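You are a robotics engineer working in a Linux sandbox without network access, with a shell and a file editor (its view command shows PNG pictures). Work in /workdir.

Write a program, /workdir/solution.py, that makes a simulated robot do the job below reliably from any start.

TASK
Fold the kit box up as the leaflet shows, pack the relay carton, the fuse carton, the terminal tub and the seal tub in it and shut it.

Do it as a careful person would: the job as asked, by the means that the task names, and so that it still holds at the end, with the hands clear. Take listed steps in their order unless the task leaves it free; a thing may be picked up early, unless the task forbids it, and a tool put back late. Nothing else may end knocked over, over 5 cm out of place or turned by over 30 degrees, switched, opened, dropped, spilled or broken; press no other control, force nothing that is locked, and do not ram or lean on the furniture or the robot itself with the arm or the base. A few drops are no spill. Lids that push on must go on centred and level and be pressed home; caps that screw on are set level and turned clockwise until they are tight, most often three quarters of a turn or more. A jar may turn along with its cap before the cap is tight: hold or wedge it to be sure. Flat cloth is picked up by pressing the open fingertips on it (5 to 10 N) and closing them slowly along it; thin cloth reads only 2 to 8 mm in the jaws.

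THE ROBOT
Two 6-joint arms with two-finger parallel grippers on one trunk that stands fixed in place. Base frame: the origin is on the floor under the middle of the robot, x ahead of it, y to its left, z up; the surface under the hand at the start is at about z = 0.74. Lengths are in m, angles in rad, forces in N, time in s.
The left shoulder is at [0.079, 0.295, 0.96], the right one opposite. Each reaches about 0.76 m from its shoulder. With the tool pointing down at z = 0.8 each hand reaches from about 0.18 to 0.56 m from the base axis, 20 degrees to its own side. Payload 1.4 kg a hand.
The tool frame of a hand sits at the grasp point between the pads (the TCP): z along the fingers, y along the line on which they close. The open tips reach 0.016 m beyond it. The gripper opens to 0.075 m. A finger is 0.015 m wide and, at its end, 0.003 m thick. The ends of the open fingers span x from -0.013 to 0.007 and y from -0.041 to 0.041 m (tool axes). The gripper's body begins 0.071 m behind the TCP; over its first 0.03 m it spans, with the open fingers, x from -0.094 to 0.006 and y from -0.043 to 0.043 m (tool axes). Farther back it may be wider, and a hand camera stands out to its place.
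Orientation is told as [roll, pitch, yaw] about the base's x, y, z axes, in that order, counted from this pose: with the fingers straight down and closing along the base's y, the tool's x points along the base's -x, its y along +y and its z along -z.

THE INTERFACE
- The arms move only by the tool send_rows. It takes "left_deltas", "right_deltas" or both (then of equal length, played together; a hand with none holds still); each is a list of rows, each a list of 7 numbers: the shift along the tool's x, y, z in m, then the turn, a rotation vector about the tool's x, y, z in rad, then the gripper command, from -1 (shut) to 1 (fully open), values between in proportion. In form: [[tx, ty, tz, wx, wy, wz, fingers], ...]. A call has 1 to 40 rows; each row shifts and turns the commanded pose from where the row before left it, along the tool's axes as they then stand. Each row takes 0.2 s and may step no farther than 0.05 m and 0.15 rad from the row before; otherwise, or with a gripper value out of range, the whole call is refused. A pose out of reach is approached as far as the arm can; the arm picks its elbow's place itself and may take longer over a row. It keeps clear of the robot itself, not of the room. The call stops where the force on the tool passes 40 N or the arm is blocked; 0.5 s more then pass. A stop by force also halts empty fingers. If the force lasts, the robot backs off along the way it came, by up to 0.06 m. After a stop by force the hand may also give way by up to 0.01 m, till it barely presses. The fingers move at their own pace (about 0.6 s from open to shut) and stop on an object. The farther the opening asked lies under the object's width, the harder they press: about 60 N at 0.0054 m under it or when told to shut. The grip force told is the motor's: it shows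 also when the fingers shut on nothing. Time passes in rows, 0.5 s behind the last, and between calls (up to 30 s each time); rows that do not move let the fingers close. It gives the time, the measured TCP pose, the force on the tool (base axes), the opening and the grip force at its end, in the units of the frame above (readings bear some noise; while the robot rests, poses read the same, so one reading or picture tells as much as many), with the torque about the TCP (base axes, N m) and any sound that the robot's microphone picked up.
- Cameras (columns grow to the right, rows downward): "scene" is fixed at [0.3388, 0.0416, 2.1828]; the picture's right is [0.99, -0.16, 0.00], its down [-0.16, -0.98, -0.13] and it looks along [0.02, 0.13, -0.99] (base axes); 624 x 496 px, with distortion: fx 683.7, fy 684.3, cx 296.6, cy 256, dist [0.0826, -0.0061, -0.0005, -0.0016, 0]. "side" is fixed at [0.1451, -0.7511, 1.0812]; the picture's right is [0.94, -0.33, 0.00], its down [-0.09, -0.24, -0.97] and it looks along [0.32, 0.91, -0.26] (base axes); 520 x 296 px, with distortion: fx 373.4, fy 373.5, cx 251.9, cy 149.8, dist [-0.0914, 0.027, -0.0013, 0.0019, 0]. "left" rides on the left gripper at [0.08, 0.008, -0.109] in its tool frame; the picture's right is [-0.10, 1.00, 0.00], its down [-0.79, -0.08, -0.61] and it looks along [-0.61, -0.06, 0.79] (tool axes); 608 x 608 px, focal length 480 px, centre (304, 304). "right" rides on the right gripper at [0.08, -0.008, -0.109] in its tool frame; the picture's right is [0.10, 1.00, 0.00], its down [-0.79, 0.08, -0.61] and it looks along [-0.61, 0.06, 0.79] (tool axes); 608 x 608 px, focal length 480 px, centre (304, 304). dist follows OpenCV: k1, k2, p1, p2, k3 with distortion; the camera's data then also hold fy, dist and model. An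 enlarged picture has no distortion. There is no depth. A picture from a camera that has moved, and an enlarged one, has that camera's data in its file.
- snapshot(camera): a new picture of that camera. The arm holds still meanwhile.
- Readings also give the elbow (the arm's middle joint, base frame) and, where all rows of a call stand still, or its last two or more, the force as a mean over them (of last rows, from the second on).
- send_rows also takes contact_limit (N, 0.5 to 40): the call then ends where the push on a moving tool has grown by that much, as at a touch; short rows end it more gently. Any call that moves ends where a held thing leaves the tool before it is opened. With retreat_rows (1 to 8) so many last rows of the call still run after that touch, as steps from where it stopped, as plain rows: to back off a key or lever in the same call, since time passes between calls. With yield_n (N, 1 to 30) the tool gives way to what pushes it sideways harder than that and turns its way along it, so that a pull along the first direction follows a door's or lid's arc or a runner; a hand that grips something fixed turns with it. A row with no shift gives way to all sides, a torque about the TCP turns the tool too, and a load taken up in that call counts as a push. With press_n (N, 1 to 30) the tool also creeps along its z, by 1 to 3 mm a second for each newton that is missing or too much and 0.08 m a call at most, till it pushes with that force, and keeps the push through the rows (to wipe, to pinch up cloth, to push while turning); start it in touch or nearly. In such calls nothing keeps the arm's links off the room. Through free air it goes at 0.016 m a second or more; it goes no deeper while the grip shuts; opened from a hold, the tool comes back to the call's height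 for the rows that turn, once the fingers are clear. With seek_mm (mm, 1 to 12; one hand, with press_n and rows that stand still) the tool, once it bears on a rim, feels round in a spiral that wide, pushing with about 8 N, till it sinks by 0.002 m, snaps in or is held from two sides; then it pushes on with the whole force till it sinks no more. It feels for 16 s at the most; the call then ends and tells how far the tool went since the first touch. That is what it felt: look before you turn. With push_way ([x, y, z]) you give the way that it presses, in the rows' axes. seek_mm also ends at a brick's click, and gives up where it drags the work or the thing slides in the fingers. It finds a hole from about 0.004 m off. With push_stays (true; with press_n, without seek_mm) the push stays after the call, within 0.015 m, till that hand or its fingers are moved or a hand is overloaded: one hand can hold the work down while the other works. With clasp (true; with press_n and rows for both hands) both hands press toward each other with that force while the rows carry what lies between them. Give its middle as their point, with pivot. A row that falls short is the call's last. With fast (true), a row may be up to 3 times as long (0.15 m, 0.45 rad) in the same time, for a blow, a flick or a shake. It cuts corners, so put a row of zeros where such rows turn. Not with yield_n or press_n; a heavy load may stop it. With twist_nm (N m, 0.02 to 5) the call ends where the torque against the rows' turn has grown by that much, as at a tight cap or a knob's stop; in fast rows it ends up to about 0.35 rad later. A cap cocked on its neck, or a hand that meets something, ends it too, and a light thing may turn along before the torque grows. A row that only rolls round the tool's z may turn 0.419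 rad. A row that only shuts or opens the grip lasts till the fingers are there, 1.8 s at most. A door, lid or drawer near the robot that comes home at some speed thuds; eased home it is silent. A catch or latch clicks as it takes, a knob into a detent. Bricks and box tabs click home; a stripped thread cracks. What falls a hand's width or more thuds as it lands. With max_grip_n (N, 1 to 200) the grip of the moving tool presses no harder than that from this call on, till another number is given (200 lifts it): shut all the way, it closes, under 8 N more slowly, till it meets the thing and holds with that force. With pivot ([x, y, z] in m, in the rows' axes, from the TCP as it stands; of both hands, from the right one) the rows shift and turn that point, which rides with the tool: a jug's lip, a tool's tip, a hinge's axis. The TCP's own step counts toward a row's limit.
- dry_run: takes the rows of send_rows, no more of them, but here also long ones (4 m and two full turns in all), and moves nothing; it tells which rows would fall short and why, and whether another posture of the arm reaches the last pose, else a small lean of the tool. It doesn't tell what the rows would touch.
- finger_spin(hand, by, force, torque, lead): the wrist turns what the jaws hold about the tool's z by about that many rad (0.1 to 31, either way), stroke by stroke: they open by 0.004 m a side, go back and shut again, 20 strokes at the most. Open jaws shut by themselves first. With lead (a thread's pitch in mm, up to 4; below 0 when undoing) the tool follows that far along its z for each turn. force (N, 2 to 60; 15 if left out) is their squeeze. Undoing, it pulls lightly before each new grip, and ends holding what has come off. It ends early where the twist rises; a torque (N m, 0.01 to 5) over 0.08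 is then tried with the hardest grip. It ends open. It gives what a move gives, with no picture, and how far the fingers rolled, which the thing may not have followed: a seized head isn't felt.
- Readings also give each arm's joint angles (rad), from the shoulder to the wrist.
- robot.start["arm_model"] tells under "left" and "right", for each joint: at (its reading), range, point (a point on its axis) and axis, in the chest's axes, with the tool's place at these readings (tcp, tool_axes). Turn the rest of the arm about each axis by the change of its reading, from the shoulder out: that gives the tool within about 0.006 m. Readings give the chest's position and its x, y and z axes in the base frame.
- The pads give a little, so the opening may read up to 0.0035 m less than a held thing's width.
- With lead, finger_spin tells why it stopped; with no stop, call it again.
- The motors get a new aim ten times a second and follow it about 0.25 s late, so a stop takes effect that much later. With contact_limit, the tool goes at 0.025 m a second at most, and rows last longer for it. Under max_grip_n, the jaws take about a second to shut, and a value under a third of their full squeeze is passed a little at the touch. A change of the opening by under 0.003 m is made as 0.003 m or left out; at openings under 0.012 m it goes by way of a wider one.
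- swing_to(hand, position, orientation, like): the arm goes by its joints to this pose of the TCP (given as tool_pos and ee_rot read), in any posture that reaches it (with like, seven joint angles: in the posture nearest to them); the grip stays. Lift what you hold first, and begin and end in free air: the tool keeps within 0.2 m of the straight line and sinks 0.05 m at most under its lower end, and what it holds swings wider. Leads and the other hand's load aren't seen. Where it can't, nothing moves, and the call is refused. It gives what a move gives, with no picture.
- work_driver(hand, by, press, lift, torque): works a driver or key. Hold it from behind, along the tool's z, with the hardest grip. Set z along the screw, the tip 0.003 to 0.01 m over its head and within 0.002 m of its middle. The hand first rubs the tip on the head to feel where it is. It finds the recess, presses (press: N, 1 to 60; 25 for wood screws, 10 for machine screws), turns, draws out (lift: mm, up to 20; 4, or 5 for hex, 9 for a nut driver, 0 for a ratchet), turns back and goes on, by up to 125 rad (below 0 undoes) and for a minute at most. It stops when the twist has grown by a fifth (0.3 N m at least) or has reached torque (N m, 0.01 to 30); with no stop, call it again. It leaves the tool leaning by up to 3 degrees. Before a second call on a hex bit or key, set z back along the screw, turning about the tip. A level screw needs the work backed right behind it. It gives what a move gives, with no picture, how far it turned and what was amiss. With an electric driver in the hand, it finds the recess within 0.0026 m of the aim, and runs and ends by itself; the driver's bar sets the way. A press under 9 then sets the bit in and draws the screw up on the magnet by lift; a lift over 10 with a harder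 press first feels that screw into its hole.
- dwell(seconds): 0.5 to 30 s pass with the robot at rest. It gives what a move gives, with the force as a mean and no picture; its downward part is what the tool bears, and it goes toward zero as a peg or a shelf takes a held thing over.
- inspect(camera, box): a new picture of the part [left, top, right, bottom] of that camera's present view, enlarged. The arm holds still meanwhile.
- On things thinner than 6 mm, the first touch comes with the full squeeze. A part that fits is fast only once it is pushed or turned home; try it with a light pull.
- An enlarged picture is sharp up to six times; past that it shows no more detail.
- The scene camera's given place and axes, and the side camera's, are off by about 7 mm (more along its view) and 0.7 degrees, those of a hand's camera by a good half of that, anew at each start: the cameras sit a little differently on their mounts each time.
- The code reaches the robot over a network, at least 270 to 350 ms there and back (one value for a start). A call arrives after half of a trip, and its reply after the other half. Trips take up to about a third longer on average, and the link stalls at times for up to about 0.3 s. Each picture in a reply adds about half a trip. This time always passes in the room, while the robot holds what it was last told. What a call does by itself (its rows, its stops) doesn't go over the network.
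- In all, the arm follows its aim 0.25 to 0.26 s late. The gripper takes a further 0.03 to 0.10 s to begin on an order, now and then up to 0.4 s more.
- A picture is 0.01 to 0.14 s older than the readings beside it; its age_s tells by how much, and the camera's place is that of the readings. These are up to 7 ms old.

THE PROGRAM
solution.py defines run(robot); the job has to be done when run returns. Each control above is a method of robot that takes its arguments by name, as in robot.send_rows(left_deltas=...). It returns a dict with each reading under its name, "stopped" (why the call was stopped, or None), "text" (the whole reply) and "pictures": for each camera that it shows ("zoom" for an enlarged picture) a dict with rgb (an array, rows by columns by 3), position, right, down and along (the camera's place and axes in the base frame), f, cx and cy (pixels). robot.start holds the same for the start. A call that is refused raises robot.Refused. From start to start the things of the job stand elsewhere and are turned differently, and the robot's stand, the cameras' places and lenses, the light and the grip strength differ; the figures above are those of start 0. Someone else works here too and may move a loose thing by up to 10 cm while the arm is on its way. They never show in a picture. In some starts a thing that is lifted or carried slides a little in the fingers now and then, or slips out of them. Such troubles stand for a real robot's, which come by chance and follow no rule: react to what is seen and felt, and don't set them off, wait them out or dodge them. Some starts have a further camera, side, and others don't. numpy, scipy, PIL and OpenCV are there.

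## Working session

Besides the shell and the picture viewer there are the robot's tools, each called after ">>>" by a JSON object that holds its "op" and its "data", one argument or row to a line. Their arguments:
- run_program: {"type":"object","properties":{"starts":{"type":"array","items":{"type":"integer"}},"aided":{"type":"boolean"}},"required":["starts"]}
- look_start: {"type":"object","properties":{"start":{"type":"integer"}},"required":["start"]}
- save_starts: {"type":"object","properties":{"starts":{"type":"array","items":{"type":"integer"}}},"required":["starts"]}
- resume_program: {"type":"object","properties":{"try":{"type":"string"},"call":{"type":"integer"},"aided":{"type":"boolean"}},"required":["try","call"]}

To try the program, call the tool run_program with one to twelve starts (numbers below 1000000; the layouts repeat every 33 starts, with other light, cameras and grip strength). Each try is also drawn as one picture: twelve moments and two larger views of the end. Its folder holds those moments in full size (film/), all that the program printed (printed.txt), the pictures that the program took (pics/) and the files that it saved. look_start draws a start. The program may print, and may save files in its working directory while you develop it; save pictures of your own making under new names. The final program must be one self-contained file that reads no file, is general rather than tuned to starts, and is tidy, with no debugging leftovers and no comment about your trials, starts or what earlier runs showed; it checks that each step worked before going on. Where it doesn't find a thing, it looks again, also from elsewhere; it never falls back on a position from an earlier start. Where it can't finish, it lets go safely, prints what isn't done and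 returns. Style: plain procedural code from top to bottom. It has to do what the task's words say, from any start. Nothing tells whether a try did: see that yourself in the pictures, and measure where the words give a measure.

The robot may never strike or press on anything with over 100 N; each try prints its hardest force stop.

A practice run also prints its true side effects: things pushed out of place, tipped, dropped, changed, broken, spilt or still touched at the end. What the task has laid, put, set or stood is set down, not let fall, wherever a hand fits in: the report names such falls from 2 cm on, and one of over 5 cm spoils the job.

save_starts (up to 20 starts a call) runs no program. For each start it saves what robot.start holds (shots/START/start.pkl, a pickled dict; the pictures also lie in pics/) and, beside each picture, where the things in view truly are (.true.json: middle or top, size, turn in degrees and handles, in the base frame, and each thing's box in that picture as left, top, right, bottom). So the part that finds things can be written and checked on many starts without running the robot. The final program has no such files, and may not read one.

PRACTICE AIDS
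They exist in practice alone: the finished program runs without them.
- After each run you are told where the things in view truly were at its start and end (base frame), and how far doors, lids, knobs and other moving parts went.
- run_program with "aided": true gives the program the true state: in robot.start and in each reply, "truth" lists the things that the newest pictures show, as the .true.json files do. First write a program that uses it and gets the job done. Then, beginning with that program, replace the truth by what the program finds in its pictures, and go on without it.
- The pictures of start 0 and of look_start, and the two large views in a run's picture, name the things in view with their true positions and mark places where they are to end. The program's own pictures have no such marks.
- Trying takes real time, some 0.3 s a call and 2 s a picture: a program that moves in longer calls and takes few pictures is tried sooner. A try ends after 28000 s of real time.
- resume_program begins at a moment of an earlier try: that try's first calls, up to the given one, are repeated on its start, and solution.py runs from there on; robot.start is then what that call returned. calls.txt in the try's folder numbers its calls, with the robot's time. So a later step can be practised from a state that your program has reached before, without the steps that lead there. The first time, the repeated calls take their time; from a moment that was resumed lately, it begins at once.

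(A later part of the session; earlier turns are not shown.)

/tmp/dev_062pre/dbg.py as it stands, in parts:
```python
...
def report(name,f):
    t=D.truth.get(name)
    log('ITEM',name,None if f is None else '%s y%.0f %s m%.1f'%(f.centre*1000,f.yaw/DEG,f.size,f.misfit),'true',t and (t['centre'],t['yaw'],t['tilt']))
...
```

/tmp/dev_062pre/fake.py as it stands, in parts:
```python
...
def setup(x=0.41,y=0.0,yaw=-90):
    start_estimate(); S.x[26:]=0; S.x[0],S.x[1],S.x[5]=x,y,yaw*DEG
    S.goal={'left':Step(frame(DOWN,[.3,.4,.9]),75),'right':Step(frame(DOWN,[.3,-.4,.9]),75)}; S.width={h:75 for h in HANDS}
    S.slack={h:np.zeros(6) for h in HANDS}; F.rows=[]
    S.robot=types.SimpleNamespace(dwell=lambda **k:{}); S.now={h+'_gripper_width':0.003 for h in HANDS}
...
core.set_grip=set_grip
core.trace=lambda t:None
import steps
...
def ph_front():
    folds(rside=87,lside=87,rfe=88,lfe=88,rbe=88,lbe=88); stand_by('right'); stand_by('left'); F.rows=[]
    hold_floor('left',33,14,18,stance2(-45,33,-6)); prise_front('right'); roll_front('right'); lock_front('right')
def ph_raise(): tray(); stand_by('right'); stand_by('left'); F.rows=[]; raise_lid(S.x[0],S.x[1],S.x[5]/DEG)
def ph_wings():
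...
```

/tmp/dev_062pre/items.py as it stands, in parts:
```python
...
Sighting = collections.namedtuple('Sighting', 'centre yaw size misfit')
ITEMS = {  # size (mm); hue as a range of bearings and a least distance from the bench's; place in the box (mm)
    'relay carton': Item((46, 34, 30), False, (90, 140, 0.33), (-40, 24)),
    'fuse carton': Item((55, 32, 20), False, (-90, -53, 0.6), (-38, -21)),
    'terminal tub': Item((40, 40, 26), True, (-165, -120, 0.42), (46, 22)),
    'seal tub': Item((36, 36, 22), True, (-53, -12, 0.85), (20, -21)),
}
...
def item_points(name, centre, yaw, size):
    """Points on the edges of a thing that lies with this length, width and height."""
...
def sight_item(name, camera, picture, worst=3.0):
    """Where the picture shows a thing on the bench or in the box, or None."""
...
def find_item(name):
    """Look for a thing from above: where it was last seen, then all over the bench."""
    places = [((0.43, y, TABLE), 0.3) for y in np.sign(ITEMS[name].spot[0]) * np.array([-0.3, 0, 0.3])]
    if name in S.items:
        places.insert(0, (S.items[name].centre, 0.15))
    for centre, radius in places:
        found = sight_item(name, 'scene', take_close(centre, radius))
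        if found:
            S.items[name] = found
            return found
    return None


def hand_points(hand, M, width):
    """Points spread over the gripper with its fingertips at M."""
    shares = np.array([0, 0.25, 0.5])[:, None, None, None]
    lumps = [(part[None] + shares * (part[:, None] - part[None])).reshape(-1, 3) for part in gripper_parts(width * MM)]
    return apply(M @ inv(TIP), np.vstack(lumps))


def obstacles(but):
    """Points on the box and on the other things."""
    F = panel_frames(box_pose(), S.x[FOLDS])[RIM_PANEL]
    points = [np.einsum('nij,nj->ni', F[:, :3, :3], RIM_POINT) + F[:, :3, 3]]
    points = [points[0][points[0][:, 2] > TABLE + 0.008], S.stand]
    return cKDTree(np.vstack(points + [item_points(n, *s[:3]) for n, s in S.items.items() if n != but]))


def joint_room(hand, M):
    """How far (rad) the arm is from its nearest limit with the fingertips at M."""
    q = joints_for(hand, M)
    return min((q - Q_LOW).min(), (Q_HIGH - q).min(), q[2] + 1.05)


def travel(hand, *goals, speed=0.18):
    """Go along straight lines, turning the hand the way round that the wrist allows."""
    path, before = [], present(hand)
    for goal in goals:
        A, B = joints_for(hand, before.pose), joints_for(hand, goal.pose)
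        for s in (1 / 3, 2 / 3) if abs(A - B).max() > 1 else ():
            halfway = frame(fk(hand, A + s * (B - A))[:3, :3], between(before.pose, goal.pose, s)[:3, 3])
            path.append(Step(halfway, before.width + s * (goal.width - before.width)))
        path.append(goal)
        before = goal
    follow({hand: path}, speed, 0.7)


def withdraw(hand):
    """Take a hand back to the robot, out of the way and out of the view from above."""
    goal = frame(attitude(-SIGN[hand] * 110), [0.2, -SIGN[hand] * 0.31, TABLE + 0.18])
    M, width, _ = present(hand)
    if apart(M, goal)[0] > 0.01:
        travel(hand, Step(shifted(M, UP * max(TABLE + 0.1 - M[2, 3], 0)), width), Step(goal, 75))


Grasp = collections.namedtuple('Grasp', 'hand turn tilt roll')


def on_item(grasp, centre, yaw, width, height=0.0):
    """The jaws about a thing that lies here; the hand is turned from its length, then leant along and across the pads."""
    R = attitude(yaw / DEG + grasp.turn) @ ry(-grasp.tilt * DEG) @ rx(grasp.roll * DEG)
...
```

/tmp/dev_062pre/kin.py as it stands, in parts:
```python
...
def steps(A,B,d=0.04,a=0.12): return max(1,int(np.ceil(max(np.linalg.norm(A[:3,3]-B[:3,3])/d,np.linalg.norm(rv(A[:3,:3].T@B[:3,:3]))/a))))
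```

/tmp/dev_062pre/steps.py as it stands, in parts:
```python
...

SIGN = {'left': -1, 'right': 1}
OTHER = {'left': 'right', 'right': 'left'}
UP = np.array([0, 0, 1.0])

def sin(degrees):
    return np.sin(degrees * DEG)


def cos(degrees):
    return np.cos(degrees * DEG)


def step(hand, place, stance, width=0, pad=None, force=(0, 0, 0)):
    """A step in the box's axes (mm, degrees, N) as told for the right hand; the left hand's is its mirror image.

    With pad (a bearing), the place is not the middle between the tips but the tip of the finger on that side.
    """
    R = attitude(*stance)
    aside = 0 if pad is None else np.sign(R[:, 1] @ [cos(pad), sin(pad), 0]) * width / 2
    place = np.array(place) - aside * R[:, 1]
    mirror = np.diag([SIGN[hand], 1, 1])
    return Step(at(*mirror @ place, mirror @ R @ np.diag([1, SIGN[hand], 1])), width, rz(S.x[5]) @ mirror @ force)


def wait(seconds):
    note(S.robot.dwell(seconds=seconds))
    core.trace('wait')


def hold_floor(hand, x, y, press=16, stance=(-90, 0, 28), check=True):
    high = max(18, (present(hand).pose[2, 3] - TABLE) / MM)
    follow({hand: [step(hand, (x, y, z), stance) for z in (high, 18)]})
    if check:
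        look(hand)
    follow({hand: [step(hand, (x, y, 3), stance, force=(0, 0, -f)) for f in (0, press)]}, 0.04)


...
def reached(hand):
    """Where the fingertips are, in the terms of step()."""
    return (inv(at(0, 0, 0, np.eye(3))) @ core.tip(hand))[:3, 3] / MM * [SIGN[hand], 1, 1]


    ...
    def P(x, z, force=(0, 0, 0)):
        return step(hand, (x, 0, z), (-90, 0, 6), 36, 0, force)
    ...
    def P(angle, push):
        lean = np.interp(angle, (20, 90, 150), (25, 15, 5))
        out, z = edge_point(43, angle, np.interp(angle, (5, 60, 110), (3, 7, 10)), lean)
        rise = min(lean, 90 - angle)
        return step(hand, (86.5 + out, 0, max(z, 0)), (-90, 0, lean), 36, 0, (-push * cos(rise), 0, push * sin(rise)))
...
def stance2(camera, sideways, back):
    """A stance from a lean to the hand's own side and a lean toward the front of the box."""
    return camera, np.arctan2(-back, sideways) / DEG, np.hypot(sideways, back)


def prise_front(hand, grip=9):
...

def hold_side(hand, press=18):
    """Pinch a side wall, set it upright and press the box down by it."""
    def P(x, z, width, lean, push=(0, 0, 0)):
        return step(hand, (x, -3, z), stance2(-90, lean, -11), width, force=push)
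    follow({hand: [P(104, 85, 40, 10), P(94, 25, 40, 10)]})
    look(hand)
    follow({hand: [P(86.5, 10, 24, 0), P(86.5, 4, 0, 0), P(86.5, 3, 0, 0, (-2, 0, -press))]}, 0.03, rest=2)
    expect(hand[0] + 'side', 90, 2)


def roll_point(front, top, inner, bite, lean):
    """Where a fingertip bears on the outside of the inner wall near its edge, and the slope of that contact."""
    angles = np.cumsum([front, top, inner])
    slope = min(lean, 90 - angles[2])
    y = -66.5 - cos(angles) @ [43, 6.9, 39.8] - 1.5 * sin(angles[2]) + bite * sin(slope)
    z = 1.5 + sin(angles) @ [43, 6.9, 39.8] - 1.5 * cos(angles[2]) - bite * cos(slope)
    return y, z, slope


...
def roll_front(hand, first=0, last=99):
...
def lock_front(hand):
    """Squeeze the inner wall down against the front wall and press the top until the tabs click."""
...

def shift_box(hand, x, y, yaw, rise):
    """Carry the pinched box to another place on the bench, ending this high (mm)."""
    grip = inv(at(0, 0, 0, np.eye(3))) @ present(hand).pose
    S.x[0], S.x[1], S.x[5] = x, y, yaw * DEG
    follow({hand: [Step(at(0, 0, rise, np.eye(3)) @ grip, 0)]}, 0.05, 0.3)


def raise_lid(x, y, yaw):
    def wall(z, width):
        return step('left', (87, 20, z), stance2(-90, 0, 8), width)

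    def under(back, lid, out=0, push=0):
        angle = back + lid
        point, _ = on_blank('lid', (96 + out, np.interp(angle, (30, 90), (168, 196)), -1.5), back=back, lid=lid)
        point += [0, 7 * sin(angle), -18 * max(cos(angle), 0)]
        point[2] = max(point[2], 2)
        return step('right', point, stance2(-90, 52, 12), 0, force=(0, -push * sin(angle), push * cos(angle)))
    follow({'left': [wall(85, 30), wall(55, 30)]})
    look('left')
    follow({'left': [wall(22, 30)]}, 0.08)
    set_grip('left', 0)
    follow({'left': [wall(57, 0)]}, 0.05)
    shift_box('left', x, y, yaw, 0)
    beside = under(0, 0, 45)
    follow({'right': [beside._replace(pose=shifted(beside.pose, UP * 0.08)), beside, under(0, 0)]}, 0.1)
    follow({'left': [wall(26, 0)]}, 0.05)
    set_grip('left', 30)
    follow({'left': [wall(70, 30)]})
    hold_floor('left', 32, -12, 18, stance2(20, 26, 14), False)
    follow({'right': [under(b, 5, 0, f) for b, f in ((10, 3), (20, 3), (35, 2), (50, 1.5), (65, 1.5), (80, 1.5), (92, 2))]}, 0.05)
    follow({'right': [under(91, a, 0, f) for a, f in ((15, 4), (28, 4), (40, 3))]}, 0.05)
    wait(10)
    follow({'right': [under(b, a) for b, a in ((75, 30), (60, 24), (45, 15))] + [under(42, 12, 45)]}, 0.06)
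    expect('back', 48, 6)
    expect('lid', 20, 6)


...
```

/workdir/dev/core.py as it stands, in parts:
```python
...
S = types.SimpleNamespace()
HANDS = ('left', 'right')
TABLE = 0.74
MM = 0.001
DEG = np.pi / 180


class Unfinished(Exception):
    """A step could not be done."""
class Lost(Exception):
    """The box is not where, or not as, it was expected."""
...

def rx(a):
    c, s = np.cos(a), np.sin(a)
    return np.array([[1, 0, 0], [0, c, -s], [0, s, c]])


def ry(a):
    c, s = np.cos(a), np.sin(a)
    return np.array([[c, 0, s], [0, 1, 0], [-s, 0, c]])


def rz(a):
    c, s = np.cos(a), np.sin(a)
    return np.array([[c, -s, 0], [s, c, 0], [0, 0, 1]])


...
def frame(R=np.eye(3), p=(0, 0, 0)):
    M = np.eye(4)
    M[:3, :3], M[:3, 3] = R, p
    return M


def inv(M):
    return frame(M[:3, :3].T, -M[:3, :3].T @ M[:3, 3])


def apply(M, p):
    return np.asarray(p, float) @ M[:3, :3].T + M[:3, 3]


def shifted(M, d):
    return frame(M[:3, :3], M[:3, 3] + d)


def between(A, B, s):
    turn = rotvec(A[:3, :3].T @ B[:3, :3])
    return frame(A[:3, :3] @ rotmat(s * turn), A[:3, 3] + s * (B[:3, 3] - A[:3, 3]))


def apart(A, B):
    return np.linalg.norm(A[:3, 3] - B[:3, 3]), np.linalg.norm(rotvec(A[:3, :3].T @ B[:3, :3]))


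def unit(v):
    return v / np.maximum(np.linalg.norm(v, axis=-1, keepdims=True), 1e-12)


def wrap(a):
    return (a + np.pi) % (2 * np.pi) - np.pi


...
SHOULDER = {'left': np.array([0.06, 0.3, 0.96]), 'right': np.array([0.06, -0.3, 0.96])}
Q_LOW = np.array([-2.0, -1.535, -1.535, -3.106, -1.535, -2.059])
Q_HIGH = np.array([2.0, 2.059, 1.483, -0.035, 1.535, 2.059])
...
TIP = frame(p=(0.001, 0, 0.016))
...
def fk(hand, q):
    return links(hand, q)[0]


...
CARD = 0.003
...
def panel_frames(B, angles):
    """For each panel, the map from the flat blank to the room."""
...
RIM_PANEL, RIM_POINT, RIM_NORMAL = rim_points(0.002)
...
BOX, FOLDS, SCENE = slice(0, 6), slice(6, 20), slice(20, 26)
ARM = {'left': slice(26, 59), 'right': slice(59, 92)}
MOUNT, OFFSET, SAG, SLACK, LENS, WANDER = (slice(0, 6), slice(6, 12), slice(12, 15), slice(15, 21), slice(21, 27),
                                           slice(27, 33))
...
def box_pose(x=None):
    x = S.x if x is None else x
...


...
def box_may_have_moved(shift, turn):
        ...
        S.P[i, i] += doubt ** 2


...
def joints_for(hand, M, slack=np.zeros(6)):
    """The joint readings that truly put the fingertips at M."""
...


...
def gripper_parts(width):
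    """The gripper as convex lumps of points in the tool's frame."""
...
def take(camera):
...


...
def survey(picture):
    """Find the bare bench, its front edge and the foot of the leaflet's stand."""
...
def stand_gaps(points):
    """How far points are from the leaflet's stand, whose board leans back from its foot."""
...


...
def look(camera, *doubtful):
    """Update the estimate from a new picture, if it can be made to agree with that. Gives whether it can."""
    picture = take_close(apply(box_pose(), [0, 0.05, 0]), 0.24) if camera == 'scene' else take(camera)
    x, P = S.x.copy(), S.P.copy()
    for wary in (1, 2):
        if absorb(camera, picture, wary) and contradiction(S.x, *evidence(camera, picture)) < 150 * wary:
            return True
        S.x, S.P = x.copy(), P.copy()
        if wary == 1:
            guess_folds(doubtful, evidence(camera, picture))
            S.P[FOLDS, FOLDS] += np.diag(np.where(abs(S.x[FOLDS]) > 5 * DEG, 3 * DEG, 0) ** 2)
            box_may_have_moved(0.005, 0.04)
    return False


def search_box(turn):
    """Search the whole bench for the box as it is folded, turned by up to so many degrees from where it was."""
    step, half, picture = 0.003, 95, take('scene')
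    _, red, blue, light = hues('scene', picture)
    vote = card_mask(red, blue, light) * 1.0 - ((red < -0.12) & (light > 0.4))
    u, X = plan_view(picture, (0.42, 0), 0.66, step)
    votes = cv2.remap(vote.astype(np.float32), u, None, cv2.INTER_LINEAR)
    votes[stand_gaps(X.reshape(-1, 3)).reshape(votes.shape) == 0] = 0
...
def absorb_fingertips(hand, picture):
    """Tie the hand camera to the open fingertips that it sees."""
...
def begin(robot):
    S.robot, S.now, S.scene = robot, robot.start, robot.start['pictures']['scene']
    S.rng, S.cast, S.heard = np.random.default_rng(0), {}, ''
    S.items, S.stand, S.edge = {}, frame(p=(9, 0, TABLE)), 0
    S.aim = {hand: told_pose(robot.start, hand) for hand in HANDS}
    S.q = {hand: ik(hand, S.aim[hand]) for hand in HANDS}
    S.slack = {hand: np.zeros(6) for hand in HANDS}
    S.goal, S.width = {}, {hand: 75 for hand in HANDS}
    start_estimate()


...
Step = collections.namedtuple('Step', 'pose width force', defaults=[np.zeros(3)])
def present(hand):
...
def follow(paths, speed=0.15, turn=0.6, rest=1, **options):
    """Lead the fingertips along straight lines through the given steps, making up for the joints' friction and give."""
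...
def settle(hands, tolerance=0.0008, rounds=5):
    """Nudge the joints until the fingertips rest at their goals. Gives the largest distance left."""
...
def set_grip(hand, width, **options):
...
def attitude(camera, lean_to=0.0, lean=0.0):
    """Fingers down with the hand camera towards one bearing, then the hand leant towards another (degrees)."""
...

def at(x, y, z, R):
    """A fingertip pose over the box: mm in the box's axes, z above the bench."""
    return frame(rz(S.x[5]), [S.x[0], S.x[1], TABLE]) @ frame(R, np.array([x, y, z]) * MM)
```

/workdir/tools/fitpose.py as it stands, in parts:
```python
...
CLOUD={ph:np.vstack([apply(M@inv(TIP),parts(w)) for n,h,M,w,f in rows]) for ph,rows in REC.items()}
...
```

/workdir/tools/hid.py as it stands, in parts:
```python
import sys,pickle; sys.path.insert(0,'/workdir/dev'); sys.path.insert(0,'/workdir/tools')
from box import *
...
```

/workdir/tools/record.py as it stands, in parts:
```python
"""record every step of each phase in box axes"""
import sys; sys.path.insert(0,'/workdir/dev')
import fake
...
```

```bash
cd /workdir; python3 - <<'E'
c=open('dev/core.py').read()
c=c.replace('''            box_may_have_moved(0.005, 0.04)
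    return False
''','''            box_may_have_moved(0.005, 0.04)
            if camera in ARM:
                S.P[ARM[camera], ARM[camera]][WANDER, WANDER] += np.eye(6) * 0.006 ** 2
    return False


def look_before(hand):
    """Look at the box with a hand's camera before that hand touches it."""
    if not look(hand):
        raise Lost()
''')
a=c.index("def at(x, y, z, R)")
c=c[:a]+'''def place_of(x, y, yaw):
    return frame(rz(yaw * DEG), [x, y, TABLE])


def box_place():
    return place_of(S.x[0], S.x[1], S.x[5] / DEG)


def at(x, y, z, R):
    """A fingertip pose over the box: mm in the box's axes, z above the bench."""
    return box_place() @ frame(R, np.array([x, y, z]) * MM)


def hand_points(M, width):
    """Points spread over the gripper with its fingertips at M."""
    shares = np.array([0, 0.25, 0.5])[:, None, None, None]
    lumps = [(part[None] + shares * (part[:, None] - part[None])).reshape(-1, 3) for part in gripper_parts(width * MM)]
    return apply(M @ inv(TIP), np.vstack(lumps))


def room_gap(points):
    """How far these points stay from the leaflet's stand and from the robot's body."""
    body = np.hypot(np.maximum(points[:, 0] - 0.16, 0), np.maximum(points[:, 2] - 0.87, 0))
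    return min(stand_gaps(points).min(), body.min())


def joint_room(hand, M):
    """How far (rad) the arm is from its nearest limit with the fingertips at M."""
    q = joints_for(hand, M)
    return min((q - Q_LOW).min(), (Q_HIGH - q).min(), q[2] + 1.05)


def travel(hand, *goals, speed=0.18):
    """Go along straight lines, turning the hand the way round that the wrist allows."""
    path, before = [], present(hand)
    for goal in goals:
        A, B = joints_for(hand, before.pose), joints_for(hand, goal.pose)
        for s in (1 / 3, 2 / 3) if abs(A - B).max() > 1 else ():
            halfway = frame(fk(hand, A + s * (B - A))[:3, :3], between(before.pose, goal.pose, s)[:3, 3])
            path.append(Step(halfway, before.width + s * (goal.width - before.width)))
        path.append(goal)
        before = goal
    follow({hand: path}, speed, 0.7)


def withdraw(*hands):
    """Take hands back to the robot, out of the way and out of the view from above."""
    for hand in hands:
        goal = frame(attitude(-SIGN[hand] * 110), [0.2, -SIGN[hand] * 0.31, TABLE + 0.18])
        M, width, _ = present(hand)
        if apart(M, goal)[0] > 0.01:
            travel(hand, Step(shifted(M, UP * max(TABLE + 0.1 - M[2, 3], 0)), width), Step(goal, 75), speed=0.22)
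'''
c=c.replace("HANDS = ('left', 'right')\n","HANDS = ('left', 'right')\nSIGN = {'left': -1, 'right': 1}\nOTHER = {'left': 'right', 'right': 'left'}\nUP = np.array([0, 0, 1.0])\n")
c=c.replace('''def rx(a):''','''def sin(degrees):
    return np.sin(degrees * DEG)


def cos(degrees):
    return np.cos(degrees * DEG)


def rx(a):''',1)
open('dev/core.py','w').write(c)

s=open('dev/steps.py').read()
a=s.index("SIGN = {"); b=s.index("def step(hand")
s=s[:a]+"\n"+s[b:]
s=s.replace("inv(at(0, 0, 0, np.eye(3)))","inv(box_place())")
a=s.index("def hold_side"); b=s.index("def roll_point"); s=s[:a]+s[b:]
open('dev/steps.py','w').write(s)

t=open('dev/items.py').read()
a=t.index("def hand_points"); b=t.index("def obstacles"); t=t[:a]+t[b:]
a=t.index("def joint_room"); b=t.index("Grasp = "); t=t[:a]+t[b:]
a=t.index("def obstacles")
t=t[:a]+'''def obstacles(but):
    """Points on the box and on the other things."""
    F = panel_frames(box_pose(), S.x[FOLDS])[RIM_PANEL]
    rim = np.einsum('nij,nj->ni', F[:, :3, :3], RIM_POINT) + F[:, :3, 3]
    things = [item_points(name, *seen[:3]) for name, seen in S.items.items() if name != but]
    return cKDTree(np.vstack([rim[rim[:, 2] > TABLE + 0.008], *things, [9, 0, 0]]))


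Grasp = collections.namedtuple('Grasp', 'hand turn tilt roll')


def on_item(grasp, centre, yaw, width, height=0.0):
    """The jaws about a thing that lies here; the hand is turned from its length, then leant along and across the pads."""
    R = attitude(yaw / DEG + grasp.turn) @ ry(-grasp.tilt * DEG) @ rx(grasp.roll * DEG)
    tcp = np.r_[centre[:2], TABLE + 0.02 + height - 0.016 * (1 - cos(grasp.tilt))]
    return Step(frame(R, tcp + 0.016 * R[:, 2]), width)


def awkwardness(grasp, centre, yaw, width, near):
    """A cost for the arm's limits and for what the hand would come close to."""
    low, high = (on_item(grasp, centre, yaw, width, h).pose for h in (0, 0.06))
    room = min(joint_room(grasp.hand, low), joint_room(grasp.hand, high))
    if room < 0.08:
        return np.inf
    points = hand_points(low, width)
    gap = min(near.query(points, distance_upper_bound=0.02)[0].min(), room_gap(points) - 0.015, 0.02)
    return 200 * max(0.35 - room, 0) + 0.2 * ((0.02 - gap) / MM) ** 2 if gap > -0.005 else np.inf


def choose_grasp(name, hands, most_tilt):
    centre, yaw, size, _ = S.items[name]
    near, best = obstacles(name), (np.inf, None)
    turns = range(0, 360, 30) if size[0] == size[1] else (0, 180)
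    options = [(abs(tilt) + 3 * abs(roll) + 25 * hands.index(hand), Grasp(hand, turn, tilt, roll))
               for hand in hands for turn in turns for tilt in range(-40, 41, 8) for roll in (0, -8, 8, -16, 16)
               if -most_tilt / 2 <= tilt <= most_tilt]
    for cost, grasp in sorted(options):
        if cost < best[0]:
            best = min(best, (cost + awkwardness(grasp, centre, yaw, size[1] + 24, near), grasp), key=lambda b: b[0])
    return best[1]


def holding(hand, size):
    return abs(S.now[hand + '_gripper_width'] / MM - size[1]) < 6


def pick(name, grasp):
    """Take a thing up gently. Gives whether the hand has it."""
    hand = grasp.hand
    centre, yaw, size, _ = S.items[name]
    travel(hand, on_item(grasp, centre, yaw, 75, 0.06))
    found = sight_item(name, hand, take(hand))
    core.report(name, found)  #dev
    if not found or np.linalg.norm(found.centre - centre) > 0.025 or found.size != size:
        return False
    centre, yaw = found.centre, yaw + wrap(2 * (found.yaw - yaw)) / 2 * (size[0] != size[1])
    S.items[name] = found._replace(yaw=yaw)
    if min(joint_room(hand, on_item(grasp, centre, yaw, 0, h).pose) for h in (0, 0.04)) < -0.1:
        return False
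    follow({hand: [on_item(grasp, centre, yaw, size[1] + 24, h) for h in (0.04, 0)]}, 0.06)
    settle([hand], 0.002, 2)
    set_grip(hand, 0, max_grip_n=8)
    wait(0.5)
    follow({hand: [on_item(grasp, centre, yaw, 0, 0.02)]}, 0.06)
    return holding(hand, size)


def put(name, grasp, centre, yaw, floor):
    """Set the held thing down and draw the hand up from it."""
    hand, size = grasp.hand, S.items[name].size
    follow({hand: [on_item(grasp, centre, yaw, 0, floor + h) for h in (0.012, 0)]}, 0.04, rest=2)
    wide = S.now[hand + '_gripper_width'] / MM + 9
    set_grip(hand, wide, max_grip_n=200)
    follow({hand: [on_item(grasp, centre, yaw, wide, 0.07)]}, 0.06)
    S.items[name] = Sighting(np.r_[centre[:2], TABLE + floor + size[2] * MM / 2], yaw, size, 0)


def own_hand(name):
    return 'left' if ITEMS[name].spot[0] < 0 else 'right'


def in_the_way(points, places):
    """Whether a thing at these points would meet the box or the hands that work on it at any of these places."""
    x, y = np.array([apply(inv(B), points)[..., :2].T / MM for B in places]).swapaxes(0, 1)
    return ((abs(x) < 225) & (y > -225) & (y < 335) | (abs(x - 200) < 100) & (abs(y - 200) < 95)).any(0)


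def set_aside(name, places):
    """Set a thing on a free spot of the bench, within easy reach and clear of these places of the box."""
    grasp = choose_grasp(name, [own_hand(name), OTHER[own_hand(name)]], 40)
    if not grasp:
        raise Unfinished('the %s is out of reach' % name)
    hand, (centre, yaw, size, _), near = grasp.hand, S.items[name], obstacles(name)
    level = grasp._replace(roll=0)
    spots = S.spots[(S.spots[:, 0] > S.edge + 0.05) & (stand_gaps(S.spots) > 0.08)]
    spots = spots[~in_the_way(spots + [0, SIGN[hand] * 0.015, 0], places) & (near.query(spots)[0] > 0.07)]
    spread = np.linalg.norm(spots - SHOULDER[hand] * [1, 1, 0] - TABLE * UP, axis=1)
    for spot in spots[np.argsort(abs(spread - 0.35) + 0.4 * np.linalg.norm(spots - centre, axis=1))][:60]:
        turned = np.arctan2(*(SHOULDER[hand] - spot)[1::-1]) - grasp.turn * DEG
        if awkwardness(level, spot, turned, size[1] + 9, near) < 30:
            break
    else:
        raise Unfinished('there is no room for the %s' % name)
    core.trace('aside %s %s to %s' % (name, grasp, spot))  #dev
    if pick(name, grasp):
        crowded = near.query(np.linspace(centre, spot, 30))[0].min() < 0.045
        height = 0.045 if crowded else 0.02
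        travel(hand, on_item(grasp, *S.items[name][:2], 0, height), on_item(level, spot, turned, 0, height), speed=0.12)
        if holding(hand, size):
            put(name, level, spot, turned, 0)
    set_grip(hand, 60, max_grip_n=200) if S.width[hand] == 0 else None
    withdraw(hand)


def make_room(places):
    """Set aside the things that are in the way at these places of the box."""
    withdraw(*HANDS)
    for _ in range(12):
        blocking = [name for name in ITEMS if find_item(name) and in_the_way(S.items[name].centre, places)]
        if not blocking:
            return
        survey(take('scene'))
        set_aside(min(blocking, key=lambda n: np.linalg.norm(S.items[n].centre - SHOULDER[own_hand(n)])), places)
    raise Unfinished('the bench could not be cleared')


def packed(name):
    x, y, _ = apply(inv(box_place()), S.items[name].centre) / MM
    return abs(x) < 70 and abs(y) < 48


def pack(name):
    hand = own_hand(name)
    grasp = choose_grasp(name, [hand], 16)
    core.trace(str(grasp))  #dev
    if not grasp:
        return set_aside(name, [box_place()])
    size = S.items[name].size
    if pick(name, grasp):
        level = grasp._replace(roll=0)
        yaw = S.x[5] + ((180 if hand == 'left' else 0) - grasp.turn) * DEG
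        beside, spot = (at(*p, 0, np.eye(3))[:3, 3] for p in ((SIGN[hand] * 150, 0), ITEMS[name].spot))
        travel(hand, on_item(grasp, *S.items[name][:2], 0, 0.045), on_item(level, beside, yaw, 0, 0.045),
               on_item(level, beside, yaw, 0, 0.055), on_item(level, spot, yaw, 0, 0.055), speed=0.12)
        if holding(hand, size) and look(hand):
            put(name, level, at(*ITEMS[name].spot, 0, np.eye(3))[:3, 3], yaw, CARD)
        elif holding(hand, size):
            follow({hand: [on_item(level, beside, yaw, 0, 0.055)]})
            put(name, level, beside, yaw, 0)
    set_grip(hand, 60, max_grip_n=200) if S.width[hand] == 0 else None
    withdraw(hand)
'''
t=t.replace('''        if found:
            S.items[name] = found
''','''        if found:
            S.items[name] = found
            core.report(name, found)  #dev
''')
open('dev/items.py','w').write(t)
E
cat > dev/moves.py <<'E'
import core
from core import *
from steps import *
from items import *

# ---------------------------------------------------------------- bringing the box where the arms can work on it

VIEWS = [  # place of the fingertips (mm) and stance from which a hand's camera looks at the blank
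    ((60, 30, 130), (-60, -30, 15)), ((60, 40, 90), (-100, 0, 25)), ((60, 10, 110), (-10, -90, 10)),
    ((100, 20, 50), (-80, 0, 35)), ((40, 60, 60), (-50, -60, 15))]
PLACES = {  # for each part of the job, places for the box (x, y, yaw), from the one that the arms reach best
    'sides': [(0.44, 0, -90), (0.435, -0.04, -94), (0.4, -0.07, -98), (0.385, -0.12, -101), (0.33, -0.2, -110)],
    'front': [(0.44, 0, -90), (0.435, -0.04, -94), (0.435, -0.12, -92), (0.425, -0.2, -90)],
    'lid': [(0.385, 0, -92), (0.37, -0.06, -95), (0.34, -0.12, -95), (0.32, -0.18, -95)],
    'wings': [(0.385, 0, -92), (0.37, -0.04, -95), (0.33, -0.06, -90), (0.3, -0.1, -90)],
}
WING_HANDS = np.array([(x, 135, 50) for x in range(-340, 341, 20)]) * MM
MIDDLE = frame(p=(0, 0.055, 0))
GRIPS = [  # two points of the blank's edge (mm) with their outward bearings, and the force that squeezes them
    (((129.3, 45), 0), ((-129.3, 45), 180), 6), (((129.3, 50), 0), ((-129.3, -25), 180), 6),
    (((129.3, -25), 0), ((-129.3, 50), 180), 6), (((0, 267.3), 90), ((0, -156.2), -90), 5),
    (((50, 267.3), 90), ((-48, -159.2), -90), 5), (((-50, 267.3), 90), ((48, -159.2), -90), 5)]


def calibrate(hand, count):
    """Look at the flat blank from several sides, to learn where the hand and its camera truly are."""
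    middle = box_place() @ MIDDLE
    upright = place_of(min(middle[0, 3] - 0.055, 0.43), np.clip(middle[1, 3], -0.2, 0.2), -90)
    seen = 0
    for k, (place, stance) in enumerate(VIEWS * 2):
        M = upright @ inv(box_place()) @ step(hand, place, stance).pose
        while joint_room(hand, M) < 0.25 and np.linalg.norm((M[:3, 3] - SHOULDER[hand])[:2]) > 0.33:
            M = shifted(M, 0.01 * unit((SHOULDER[hand] - M[:3, 3]) * [1, 1, 0]))
        while stand_gaps(hand_points(M, 75)).min() < 0.05:
            M = shifted(M, [-0.01, 0, 0])
        if joint_room(hand, M) < 0.1 or room_gap(hand_points(M, 75)) < 0.03:
            continue
        travel(hand, Step(M, 75), speed=0.22)
        if not S.calibrated[hand]:
            absorb_fingertips(hand, take(hand))
        if look(hand):
            seen, S.calibrated[hand] = seen + 1, S.calibrated[hand] or seen > 0
        elif k % 2:
            withdraw(hand)
            locate()
        if seen == count:
            return withdraw(hand)
    raise Unfinished("the %s hand's camera could not make out the blank" % hand)


def locate(*doubtful):
    """Find the box from above, and read these folds afresh; if it has been moved, search the bench for it."""
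    box_may_have_moved(0.006, 0.04)
    if look('scene', *doubtful):
        return
    withdraw(*HANDS)
    for turn in (30, 60, 180):
        search_box(turn)
        if look('scene', *doubtful):
            return
    raise Unfinished('the box could not be made out')


def outline_gap(B):
    """How far the flat blank would be from the leaflet's stand at this place."""
    return stand_gaps(apply(B, RIM_POINT[::5])).min()


def best_place(part):
    """The place for a part of the job that the arms reach best, on the bench and clear of the leaflet."""
    for A, B in zip(PLACES[part], PLACES[part][1:]):
        for x, y, yaw in np.linspace(A, B, 8):
            x = max(x, S.edge + (0.07 if part == 'wings' else 0.075))
            if part in ('sides', 'front') and x > 0.42 and 0.142 < x - S.edge < 0.178:
                x = S.edge + (0.142 if S.edge > 0.278 else 0.178)
            place = place_of(x, y, yaw)
            if (stand_gaps(apply(place, WING_HANDS)).min() if part == 'wings' else outline_gap(place)) > 0.02:
                return place
    return place


def is_at(place, far=0.012, angle=4):
    return all(np.less(apart(box_place(), place), (far, angle * DEG)))


def way_to(place):
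    """Places by which the flat blank gets to a place, giving way to the leaflet's stand as it turns."""
    A, B = box_place() @ MIDDLE, place @ MIDDLE
    far, angle = apart(A, B)
    way = []
    for s in np.linspace(0, 1, int(max(far / 0.015, angle / 0.1)) + 2):
        M = between(A, B, s) @ inv(MIDDLE)
        while 0 < s < 1 and outline_gap(M) < min(0.015, outline_gap(box_place())):
            M = shifted(M, S.stand[:3, :3] @ [-0.002, -0.003, 0])
        way.append(M)
    return way


def on_edge(edge, tilt, out=0, z=0, force=(0, 0, 0)):
    """The outer finger's pad at a point of the blank's edge, the hand leant by tilt along that edge."""
    (x, y), bearing = edge
    along = min((bearing - 90, bearing + 90), key=lambda b: cos(b + S.x[5] / DEG))
    outward, aside = (np.array([cos(b), sin(b), 0]) for b in (bearing, along))
    lean = 8 * outward + tilt * aside
    stance = along, np.arctan2(lean[1], lean[0]) / DEG, np.linalg.norm(lean)
    return step('right', np.array([x, y, z + 6 * sin(abs(tilt))]) + out * outward, stance, 36, bearing, force)


def longest_hold(hand, edge, way):
    """For how many places of a way a hand can keep its pad on this edge, and with what tilt."""
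    best = 0, 0
    for tilt in (0, 14, 28):
        held = inv(box_place()) @ on_edge(edge, tilt).pose
        fits = [joint_room(hand, B @ held) > 0.15 and room_gap(hand_points(B @ held, 36)) > 0.02 for B in way]
        count = (fits + [False]).index(False) * (apply(box_place(), [*np.array(edge[0]) * MM, 0])[0] > S.edge + 0.02)
        best = max(best, (count, tilt), key=lambda b: b[0])
    return best


def carry_blank(way):
    """Squeeze the flat blank between a finger of each hand and carry it along a way as far as they can."""
    best = (1,)
    for one, other, squeeze in GRIPS:
        for edges in ({'left': one, 'right': other}, {'left': other, 'right': one}):
            holds = {hand: longest_hold(hand, edges[hand], way) for hand in HANDS}
            best = max(best, (min(hold[0] for hold in holds.values()), edges, holds, squeeze), key=lambda b: b[0])
    if len(best) == 1:
        raise Unfinished('the blank could not be brought within reach')
    count, edges, holds, squeeze = best
    core.trace('carry %d of %d %s %s' % (count, len(way), edges, holds))  #dev

    def both(*steps):
        paths = {}
        for hand in HANDS:
            inward = unit(np.r_[np.subtract(edges[OTHER[hand]][0], edges[hand][0]), 0])
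            paths[hand] = [on_edge(edges[hand], holds[hand][1], out, z, push * inward - down * UP) for out, z, push, down in steps]
        return paths
    for hand in HANDS:
        travel(hand, *both((10, 70, 0, 0), (10, 30, 0, 0))[hand])
        look_before(hand)
    follow(both((9, 8, 0, 0), (7, 0, 0, 4)), 0.05)
    follow(both((0, 0, squeeze, 3)), 0.02, rest=2)
    follow(both((0, 0, squeeze, 0), (0, 10, squeeze, 0)), 0.03)
    paths = {hand: [] for hand in HANDS}
    for B in way[1:count]:
        put_estimate(B)
        for hand, path in both((0, 10, squeeze, 0)).items():
            paths[hand] += path
    follow(paths, 0.05, 0.25)
    settle(HANDS, 0.004, 2)
    follow(both((0, 1, squeeze, 0), (0, 1, 0, 0), (10, 2, 0, 0)), 0.04)
    follow(both((12, 70, 0, 0)))
    box_may_have_moved(0.01, 0.06)


def lay_out():
    """Bring the flat blank to its place for folding, with the other things out of the way."""
    for _ in range(9):
        places = [best_place(part) for part in PLACES]
        way = way_to(places[0])
        make_room(way + places)
        locate()
        if is_at(places[0]):
            return
        try:
            carry_blank(way_to(places[0]))
        except Lost:
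            pass
        withdraw(*HANDS)
        locate()
    raise Unfinished('the blank could not be brought within reach')
E
python3 - <<'E'
import re
s=open('/workdir/dev/steps.py').read()
s=s.replace('''def shift_box(hand, x, y, yaw, rise):
    """Carry the pinched box to another place on the bench, ending this high (mm)."""
    grip = inv(box_place()) @ present(hand).pose
    S.x[0], S.x[1], S.x[5] = x, y, yaw * DEG
    follow({hand: [Step(at(0, 0, rise, np.eye(3)) @ grip, 0)]}, 0.05, 0.3)
''','''def put_estimate(place):
    S.x[:2], S.x[5] = place[:2, 3], np.arctan2(place[1, 0], place[0, 0])


def shift_box(hand, place):
    """Carry the pinched box to another place."""
    grip = inv(box_place()) @ present(hand).pose
    put_estimate(place)
    follow({hand: [Step(place @ grip, 0)]}, 0.05, 0.3)
    box_may_have_moved(0.003, 0.02)
''')
s=s.replace("def raise_lid(x, y, yaw):","def raise_lid(place):").replace("shift_box('left', x, y, yaw, 0)","shift_box('left', place)")
open('/workdir/dev/steps.py','w').write(s)
c=open('/workdir/dev/core.py').read()
c=c.replace("    S.items, S.stand, S.edge = {}, frame(p=(9, 0, TABLE)), 0\n","    S.items, S.stand, S.edge = {}, frame(p=(9, 0, TABLE)), 0\n    S.calibrated = {hand: False for hand in HANDS}\n")
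open('/workdir/dev/core.py','w').write(c)
f=open('/workdir/dev/fake.py').read()
f=f.replace("raise_lid(S.x[0],S.x[1],S.x[5]/DEG)","raise_lid(box_place())").replace("hold_floor('left',33,14,18,stance2(-45,33,-6)); prise_front('right'); roll_front('right'); lock_front('right')","hold_floor('right',33,14,18,stance2(-45,33,-6)); prise_front('left'); roll_front('left'); lock_front('left')")
f=f.replace("core.trace=lambda t:None","core.trace=lambda t:None; core.look_before=lambda h:None")
open('/workdir/dev/fake.py','w').write(f)
E
python3 tools/record.py
cat > tools/plantest.py <<'E'
import sys; sys.path.insert(0,'/workdir/dev'); sys.path.insert(0,'/workdir/tools')
import fake
from fake import *
import fitpose, moves, items, time
from moves import *
F.verbose=False; F.gaps=False
msgs=[]; core.trace=lambda t:msgs.append(t)
def pz(B): return B[0,3],B[1,3],np.arctan2(B[1,0],B[0,0])/DEG
for s,L in fitpose.LAY.items():
    if len(sys.argv)>1 and str(s) not in sys.argv[1:]: continue
    b=L['things']['kit box']; setup(*b['centre'][:2],b['yaw']); S.stand,S.edge=L['stand'],L['edge']; out=[]
    for part,phs in (('sides',['sides']),('front',['front']),('lid',['rais']),('wings',['wings','shut'])):
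        B=best_place(part); r=min(fitpose.room(p,*pz(B)) for p in phs); P=apply(B,np.vstack([fitpose.CLOUD[p] for p in phs]))
        out.append('(%.0f %.0f %.0f) j%.2f s%.0f b%.0f'%(pz(B)[0]*1000,pz(B)[1]*1000,pz(B)[2],r,1000*min(fitpose.gap(S.stand,P),.099),1000*min(fitpose.body(P),.099)))
    B=best_place('sides'); st=[]; t=time.time()
    try:
        for k in range(8):
            if is_at(B): break
            F.rows=[]; carry_blank(way_to(B)); st.append(msgs[-1].split(' {')[0][6:].replace(' of ','/')+('s' if '129' in msgs[-1] else 'e')+'j%.2f'%min(r[1][0] for r in F.rows[2:]))
    except Unfinished: st.append('STUCK (%.2f %.2f %.0f)'%pz(box_place()))
    print(s,*out,*st,'%.0fs'%(time.time()-t))
E
python3 tools/plantest.py
```

```text
sides 143
front 50
rais 30
wings 87
shut 36
0 (440 0 -90) j0.27 s96 b82 (440 0 -90) j0.59 s99 b30 (385 0 -92) j0.65 s99 b99 (385 0 -92) j0.32 s99 b42 7/7sj0.17 0s
1 (394 -91 -99) j0.28 s36 b25 (435 -120 -92) j0.50 s99 b23 (353 -94 -95) j0.56 s99 b76 (385 0 -92) j0.32 s99 b42 5/5sj0.19 0s
2 (440 0 -90) j0.27 s99 b82 (440 0 -90) j0.59 s99 b30 (395 0 -92) j0.65 s99 b99 (390 0 -92) j0.29 s99 b47 4/4sj0.40 0s
3 (440 0 -90) j0.27 s80 b82 (440 0 -90) j0.59 s99 b30 (385 0 -92) j0.65 s99 b99 (385 0 -92) j0.32 s99 b42 4/4sj0.40 0s
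4 (396 -84 -99) j0.32 s22 b28 (438 -120 -92) j0.48 s97 b26 (353 -94 -95) j0.56 s99 b76 (385 0 -92) j0.32 s96 b42 4/4sj0.24 0s
5 (398 -77 -98) j0.32 s94 b30 (434 -143 -91) j0.31 s99 b23 (366 -69 -95) j0.59 s99 b88 (385 0 -92) j0.32 s99 b42 9/9sj0.20 0s
6 (439 -11 -91) j0.28 s80 b79 (439 -11 -91) j0.59 s99 b28 (385 0 -92) j0.65 s99 b99 (385 0 -92) j0.32 s99 b42 11/18ej-0.29 8/8sj0.31 1s
7 (440 0 -90) j0.27 s14 b82 (440 0 -90) j0.59 s88 b30 (385 0 -92) j0.65 s99 b99 (385 0 -92) j0.32 s75 b42 5/28sj0.55 11/24ej0.37 3/14ej0.80 12/12sj0.30 2s
8 (430 -40 -94) j0.28 s53 b67 (430 -40 -94) j0.56 s99 b16 (383 -9 -92) j0.65 s99 b99 (385 0 -92) j0.32 s99 b42 4/4sj0.28 0s
9 (394 -91 -99) j0.28 s63 b25 (435 -120 -92) j0.50 s99 b23 (361 -77 -95) j0.58 s99 b84 (385 0 -92) j0.32 s99 b42 13/17ej-0.31 5/5sj0.52 0s
10 (440 0 -90) j0.27 s99 b82 (440 0 -90) j0.59 s99 b30 (385 0 -92) j0.65 s99 b99 (385 0 -92) j0.32 s99 b42 6/6sj0.29 0s
11 (405 -66 -97) j0.31 s25 b38 (435 -86 -93) j0.55 s99 b22 (366 -69 -95) j0.59 s99 b88 (385 0 -92) j0.32 s99 b42 5/5sj0.32 0s
12 (438 -17 -92) j0.28 s99 b78 (438 -17 -92) j0.58 s99 b26 (385 0 -92) j0.65 s99 b99 (385 0 -92) j0.32 s99 b42 6/6sj0.35 0s
13 (437 -23 -92) j0.28 s99 b76 (437 -23 -92) j0.57 s99 b25 (385 0 -92) j0.65 s99 b99 (385 0 -92) j0.32 s99 b42 12/23ej0.12 12/12sj0.24 1s
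14 (369 -143 -104) j-0.34 s-43 b0 (428 -177 -91) j-0.27 s-15 b17 (331 -146 -95) j0.47 s33 b56 (300 -100 -90) j-0.06 s47 b0 3/7sj0.64 STUCK (0.36 -0.17 -125) 0s
15 (400 -70 -98) j0.31 s4 b33 (435 -97 -93) j0.55 s62 b23 (361 -77 -95) j0.58 s99 b84 (359 -46 -94) j0.28 s54 b20 3/3sj0.67 0s
16 (400 -70 -98) j0.31 s66 b33 (454 -97 -93) j0.48 s99 b42 (372 -51 -95) j0.61 s99 b95 (385 0 -92) j0.32 s99 b42 5/5sj0.25 0s
17 (430 0 -90) j0.29 s99 b72 (430 0 -90) j0.59 s99 b20 (385 0 -92) j0.65 s99 b99 (385 0 -92) j0.32 s99 b42 14/14sj0.16 0s
18 (440 0 -90) j0.27 s99 b82 (440 0 -90) j0.59 s99 b30 (387 0 -92) j0.65 s99 b99 (385 0 -92) j0.32 s99 b42 8/30sj-0.27 14/23ej0.08 10/10sj0.40 1s
19 (440 0 -90) j0.27 s24 b82 (440 0 -90) j0.59 s99 b30 (385 0 -92) j0.65 s99 b99 (385 0 -92) j0.32 s99 b42 6/6sj0.40 0s
20 (440 0 -90) j0.27 s80 b82 (440 0 -90) j0.59 s99 b30 (385 0 -92) j0.65 s99 b99 (385 0 -92) j0.32 s99 b42 11/11sj0.40 0s
21 (389 -106 -100) j0.17 s34 b20 (431 -154 -91) j0.22 s99 b20 (344 -111 -95) j0.54 s99 b68 (385 0 -92) j0.32 s83 b42 5/5sj0.71 0s
22 (377 -131 -102) j-0.21 s63 b7 (428 -177 -91) j-0.27 s99 b17 (344 -111 -95) j0.54 s99 b68 (359 -46 -94) j0.28 s57 b20 6/6sj0.66 0s
23 (440 0 -90) j0.27 s99 b82 (440 0 -90) j0.59 s99 b30 (385 0 -92) j0.65 s99 b99 (385 0 -92) j0.32 s99 b42 6/6sj0.40 0s
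24 (440 0 -90) j0.27 s63 b82 (440 0 -90) j0.59 s99 b30 (385 0 -92) j0.65 s99 b99 (385 0 -92) j0.32 s99 b42 6/6sj0.40 0s
25 (438 0 -90) j0.28 s99 b80 (438 0 -90) j0.60 s99 b28 (385 0 -92) j0.65 s99 b99 (385 0 -92) j0.32 s99 b42 5/5sj0.75 0s
26 (435 -40 -94) j0.28 s99 b72 (435 -40 -94) j0.55 s99 b21 (431 -34 -94) j0.35 s99 b99 (426 0 -92) j-0.05 s99 b81 10/30sj0.01 11/21ej0.22 4/11ej0.27 8/8sj0.48 1s
27 (389 -106 -100) j0.17 s90 b20 (426 -189 -90) j-0.43 s99 b16 (357 -86 -95) j0.57 s99 b81 (385 0 -92) j0.32 s99 b42 10/10sj0.20 0s
28 (389 -106 -100) j0.17 s48 b20 (434 -131 -92) j0.42 s99 b22 (349 -103 -95) j0.55 s99 b72 (385 0 -92) j0.32 s85 b42 8/8sj0.06 0s
29 (440 0 -90) j0.27 s70 b82 (440 0 -90) j0.59 s99 b30 (391 0 -92) j0.65 s99 b99 (386 0 -92) j0.31 s99 b43 4/4sj0.40 0s
30 (398 -77 -98) j0.32 s-6 b30 (435 -109 -92) j0.55 s61 b23 (357 -86 -95) j0.57 s99 b81 (385 0 -92) j0.32 s48 b42 6/6sj0.48 0s
31 (435 -40 -94) j0.28 s99 b72 (435 -40 -94) j0.55 s99 b21 (391 0 -92) j0.65 s99 b99 (386 0 -92) j0.31 s99 b43 5/5sj0.51 0s
32 (400 -70 -98) j0.31 s99 b33 (434 -131 -92) j0.42 s99 b22 (383 -9 -92) j0.65 s99 b99 (385 0 -92) j0.32 s99 b42 12/12sj0.17 0s
```

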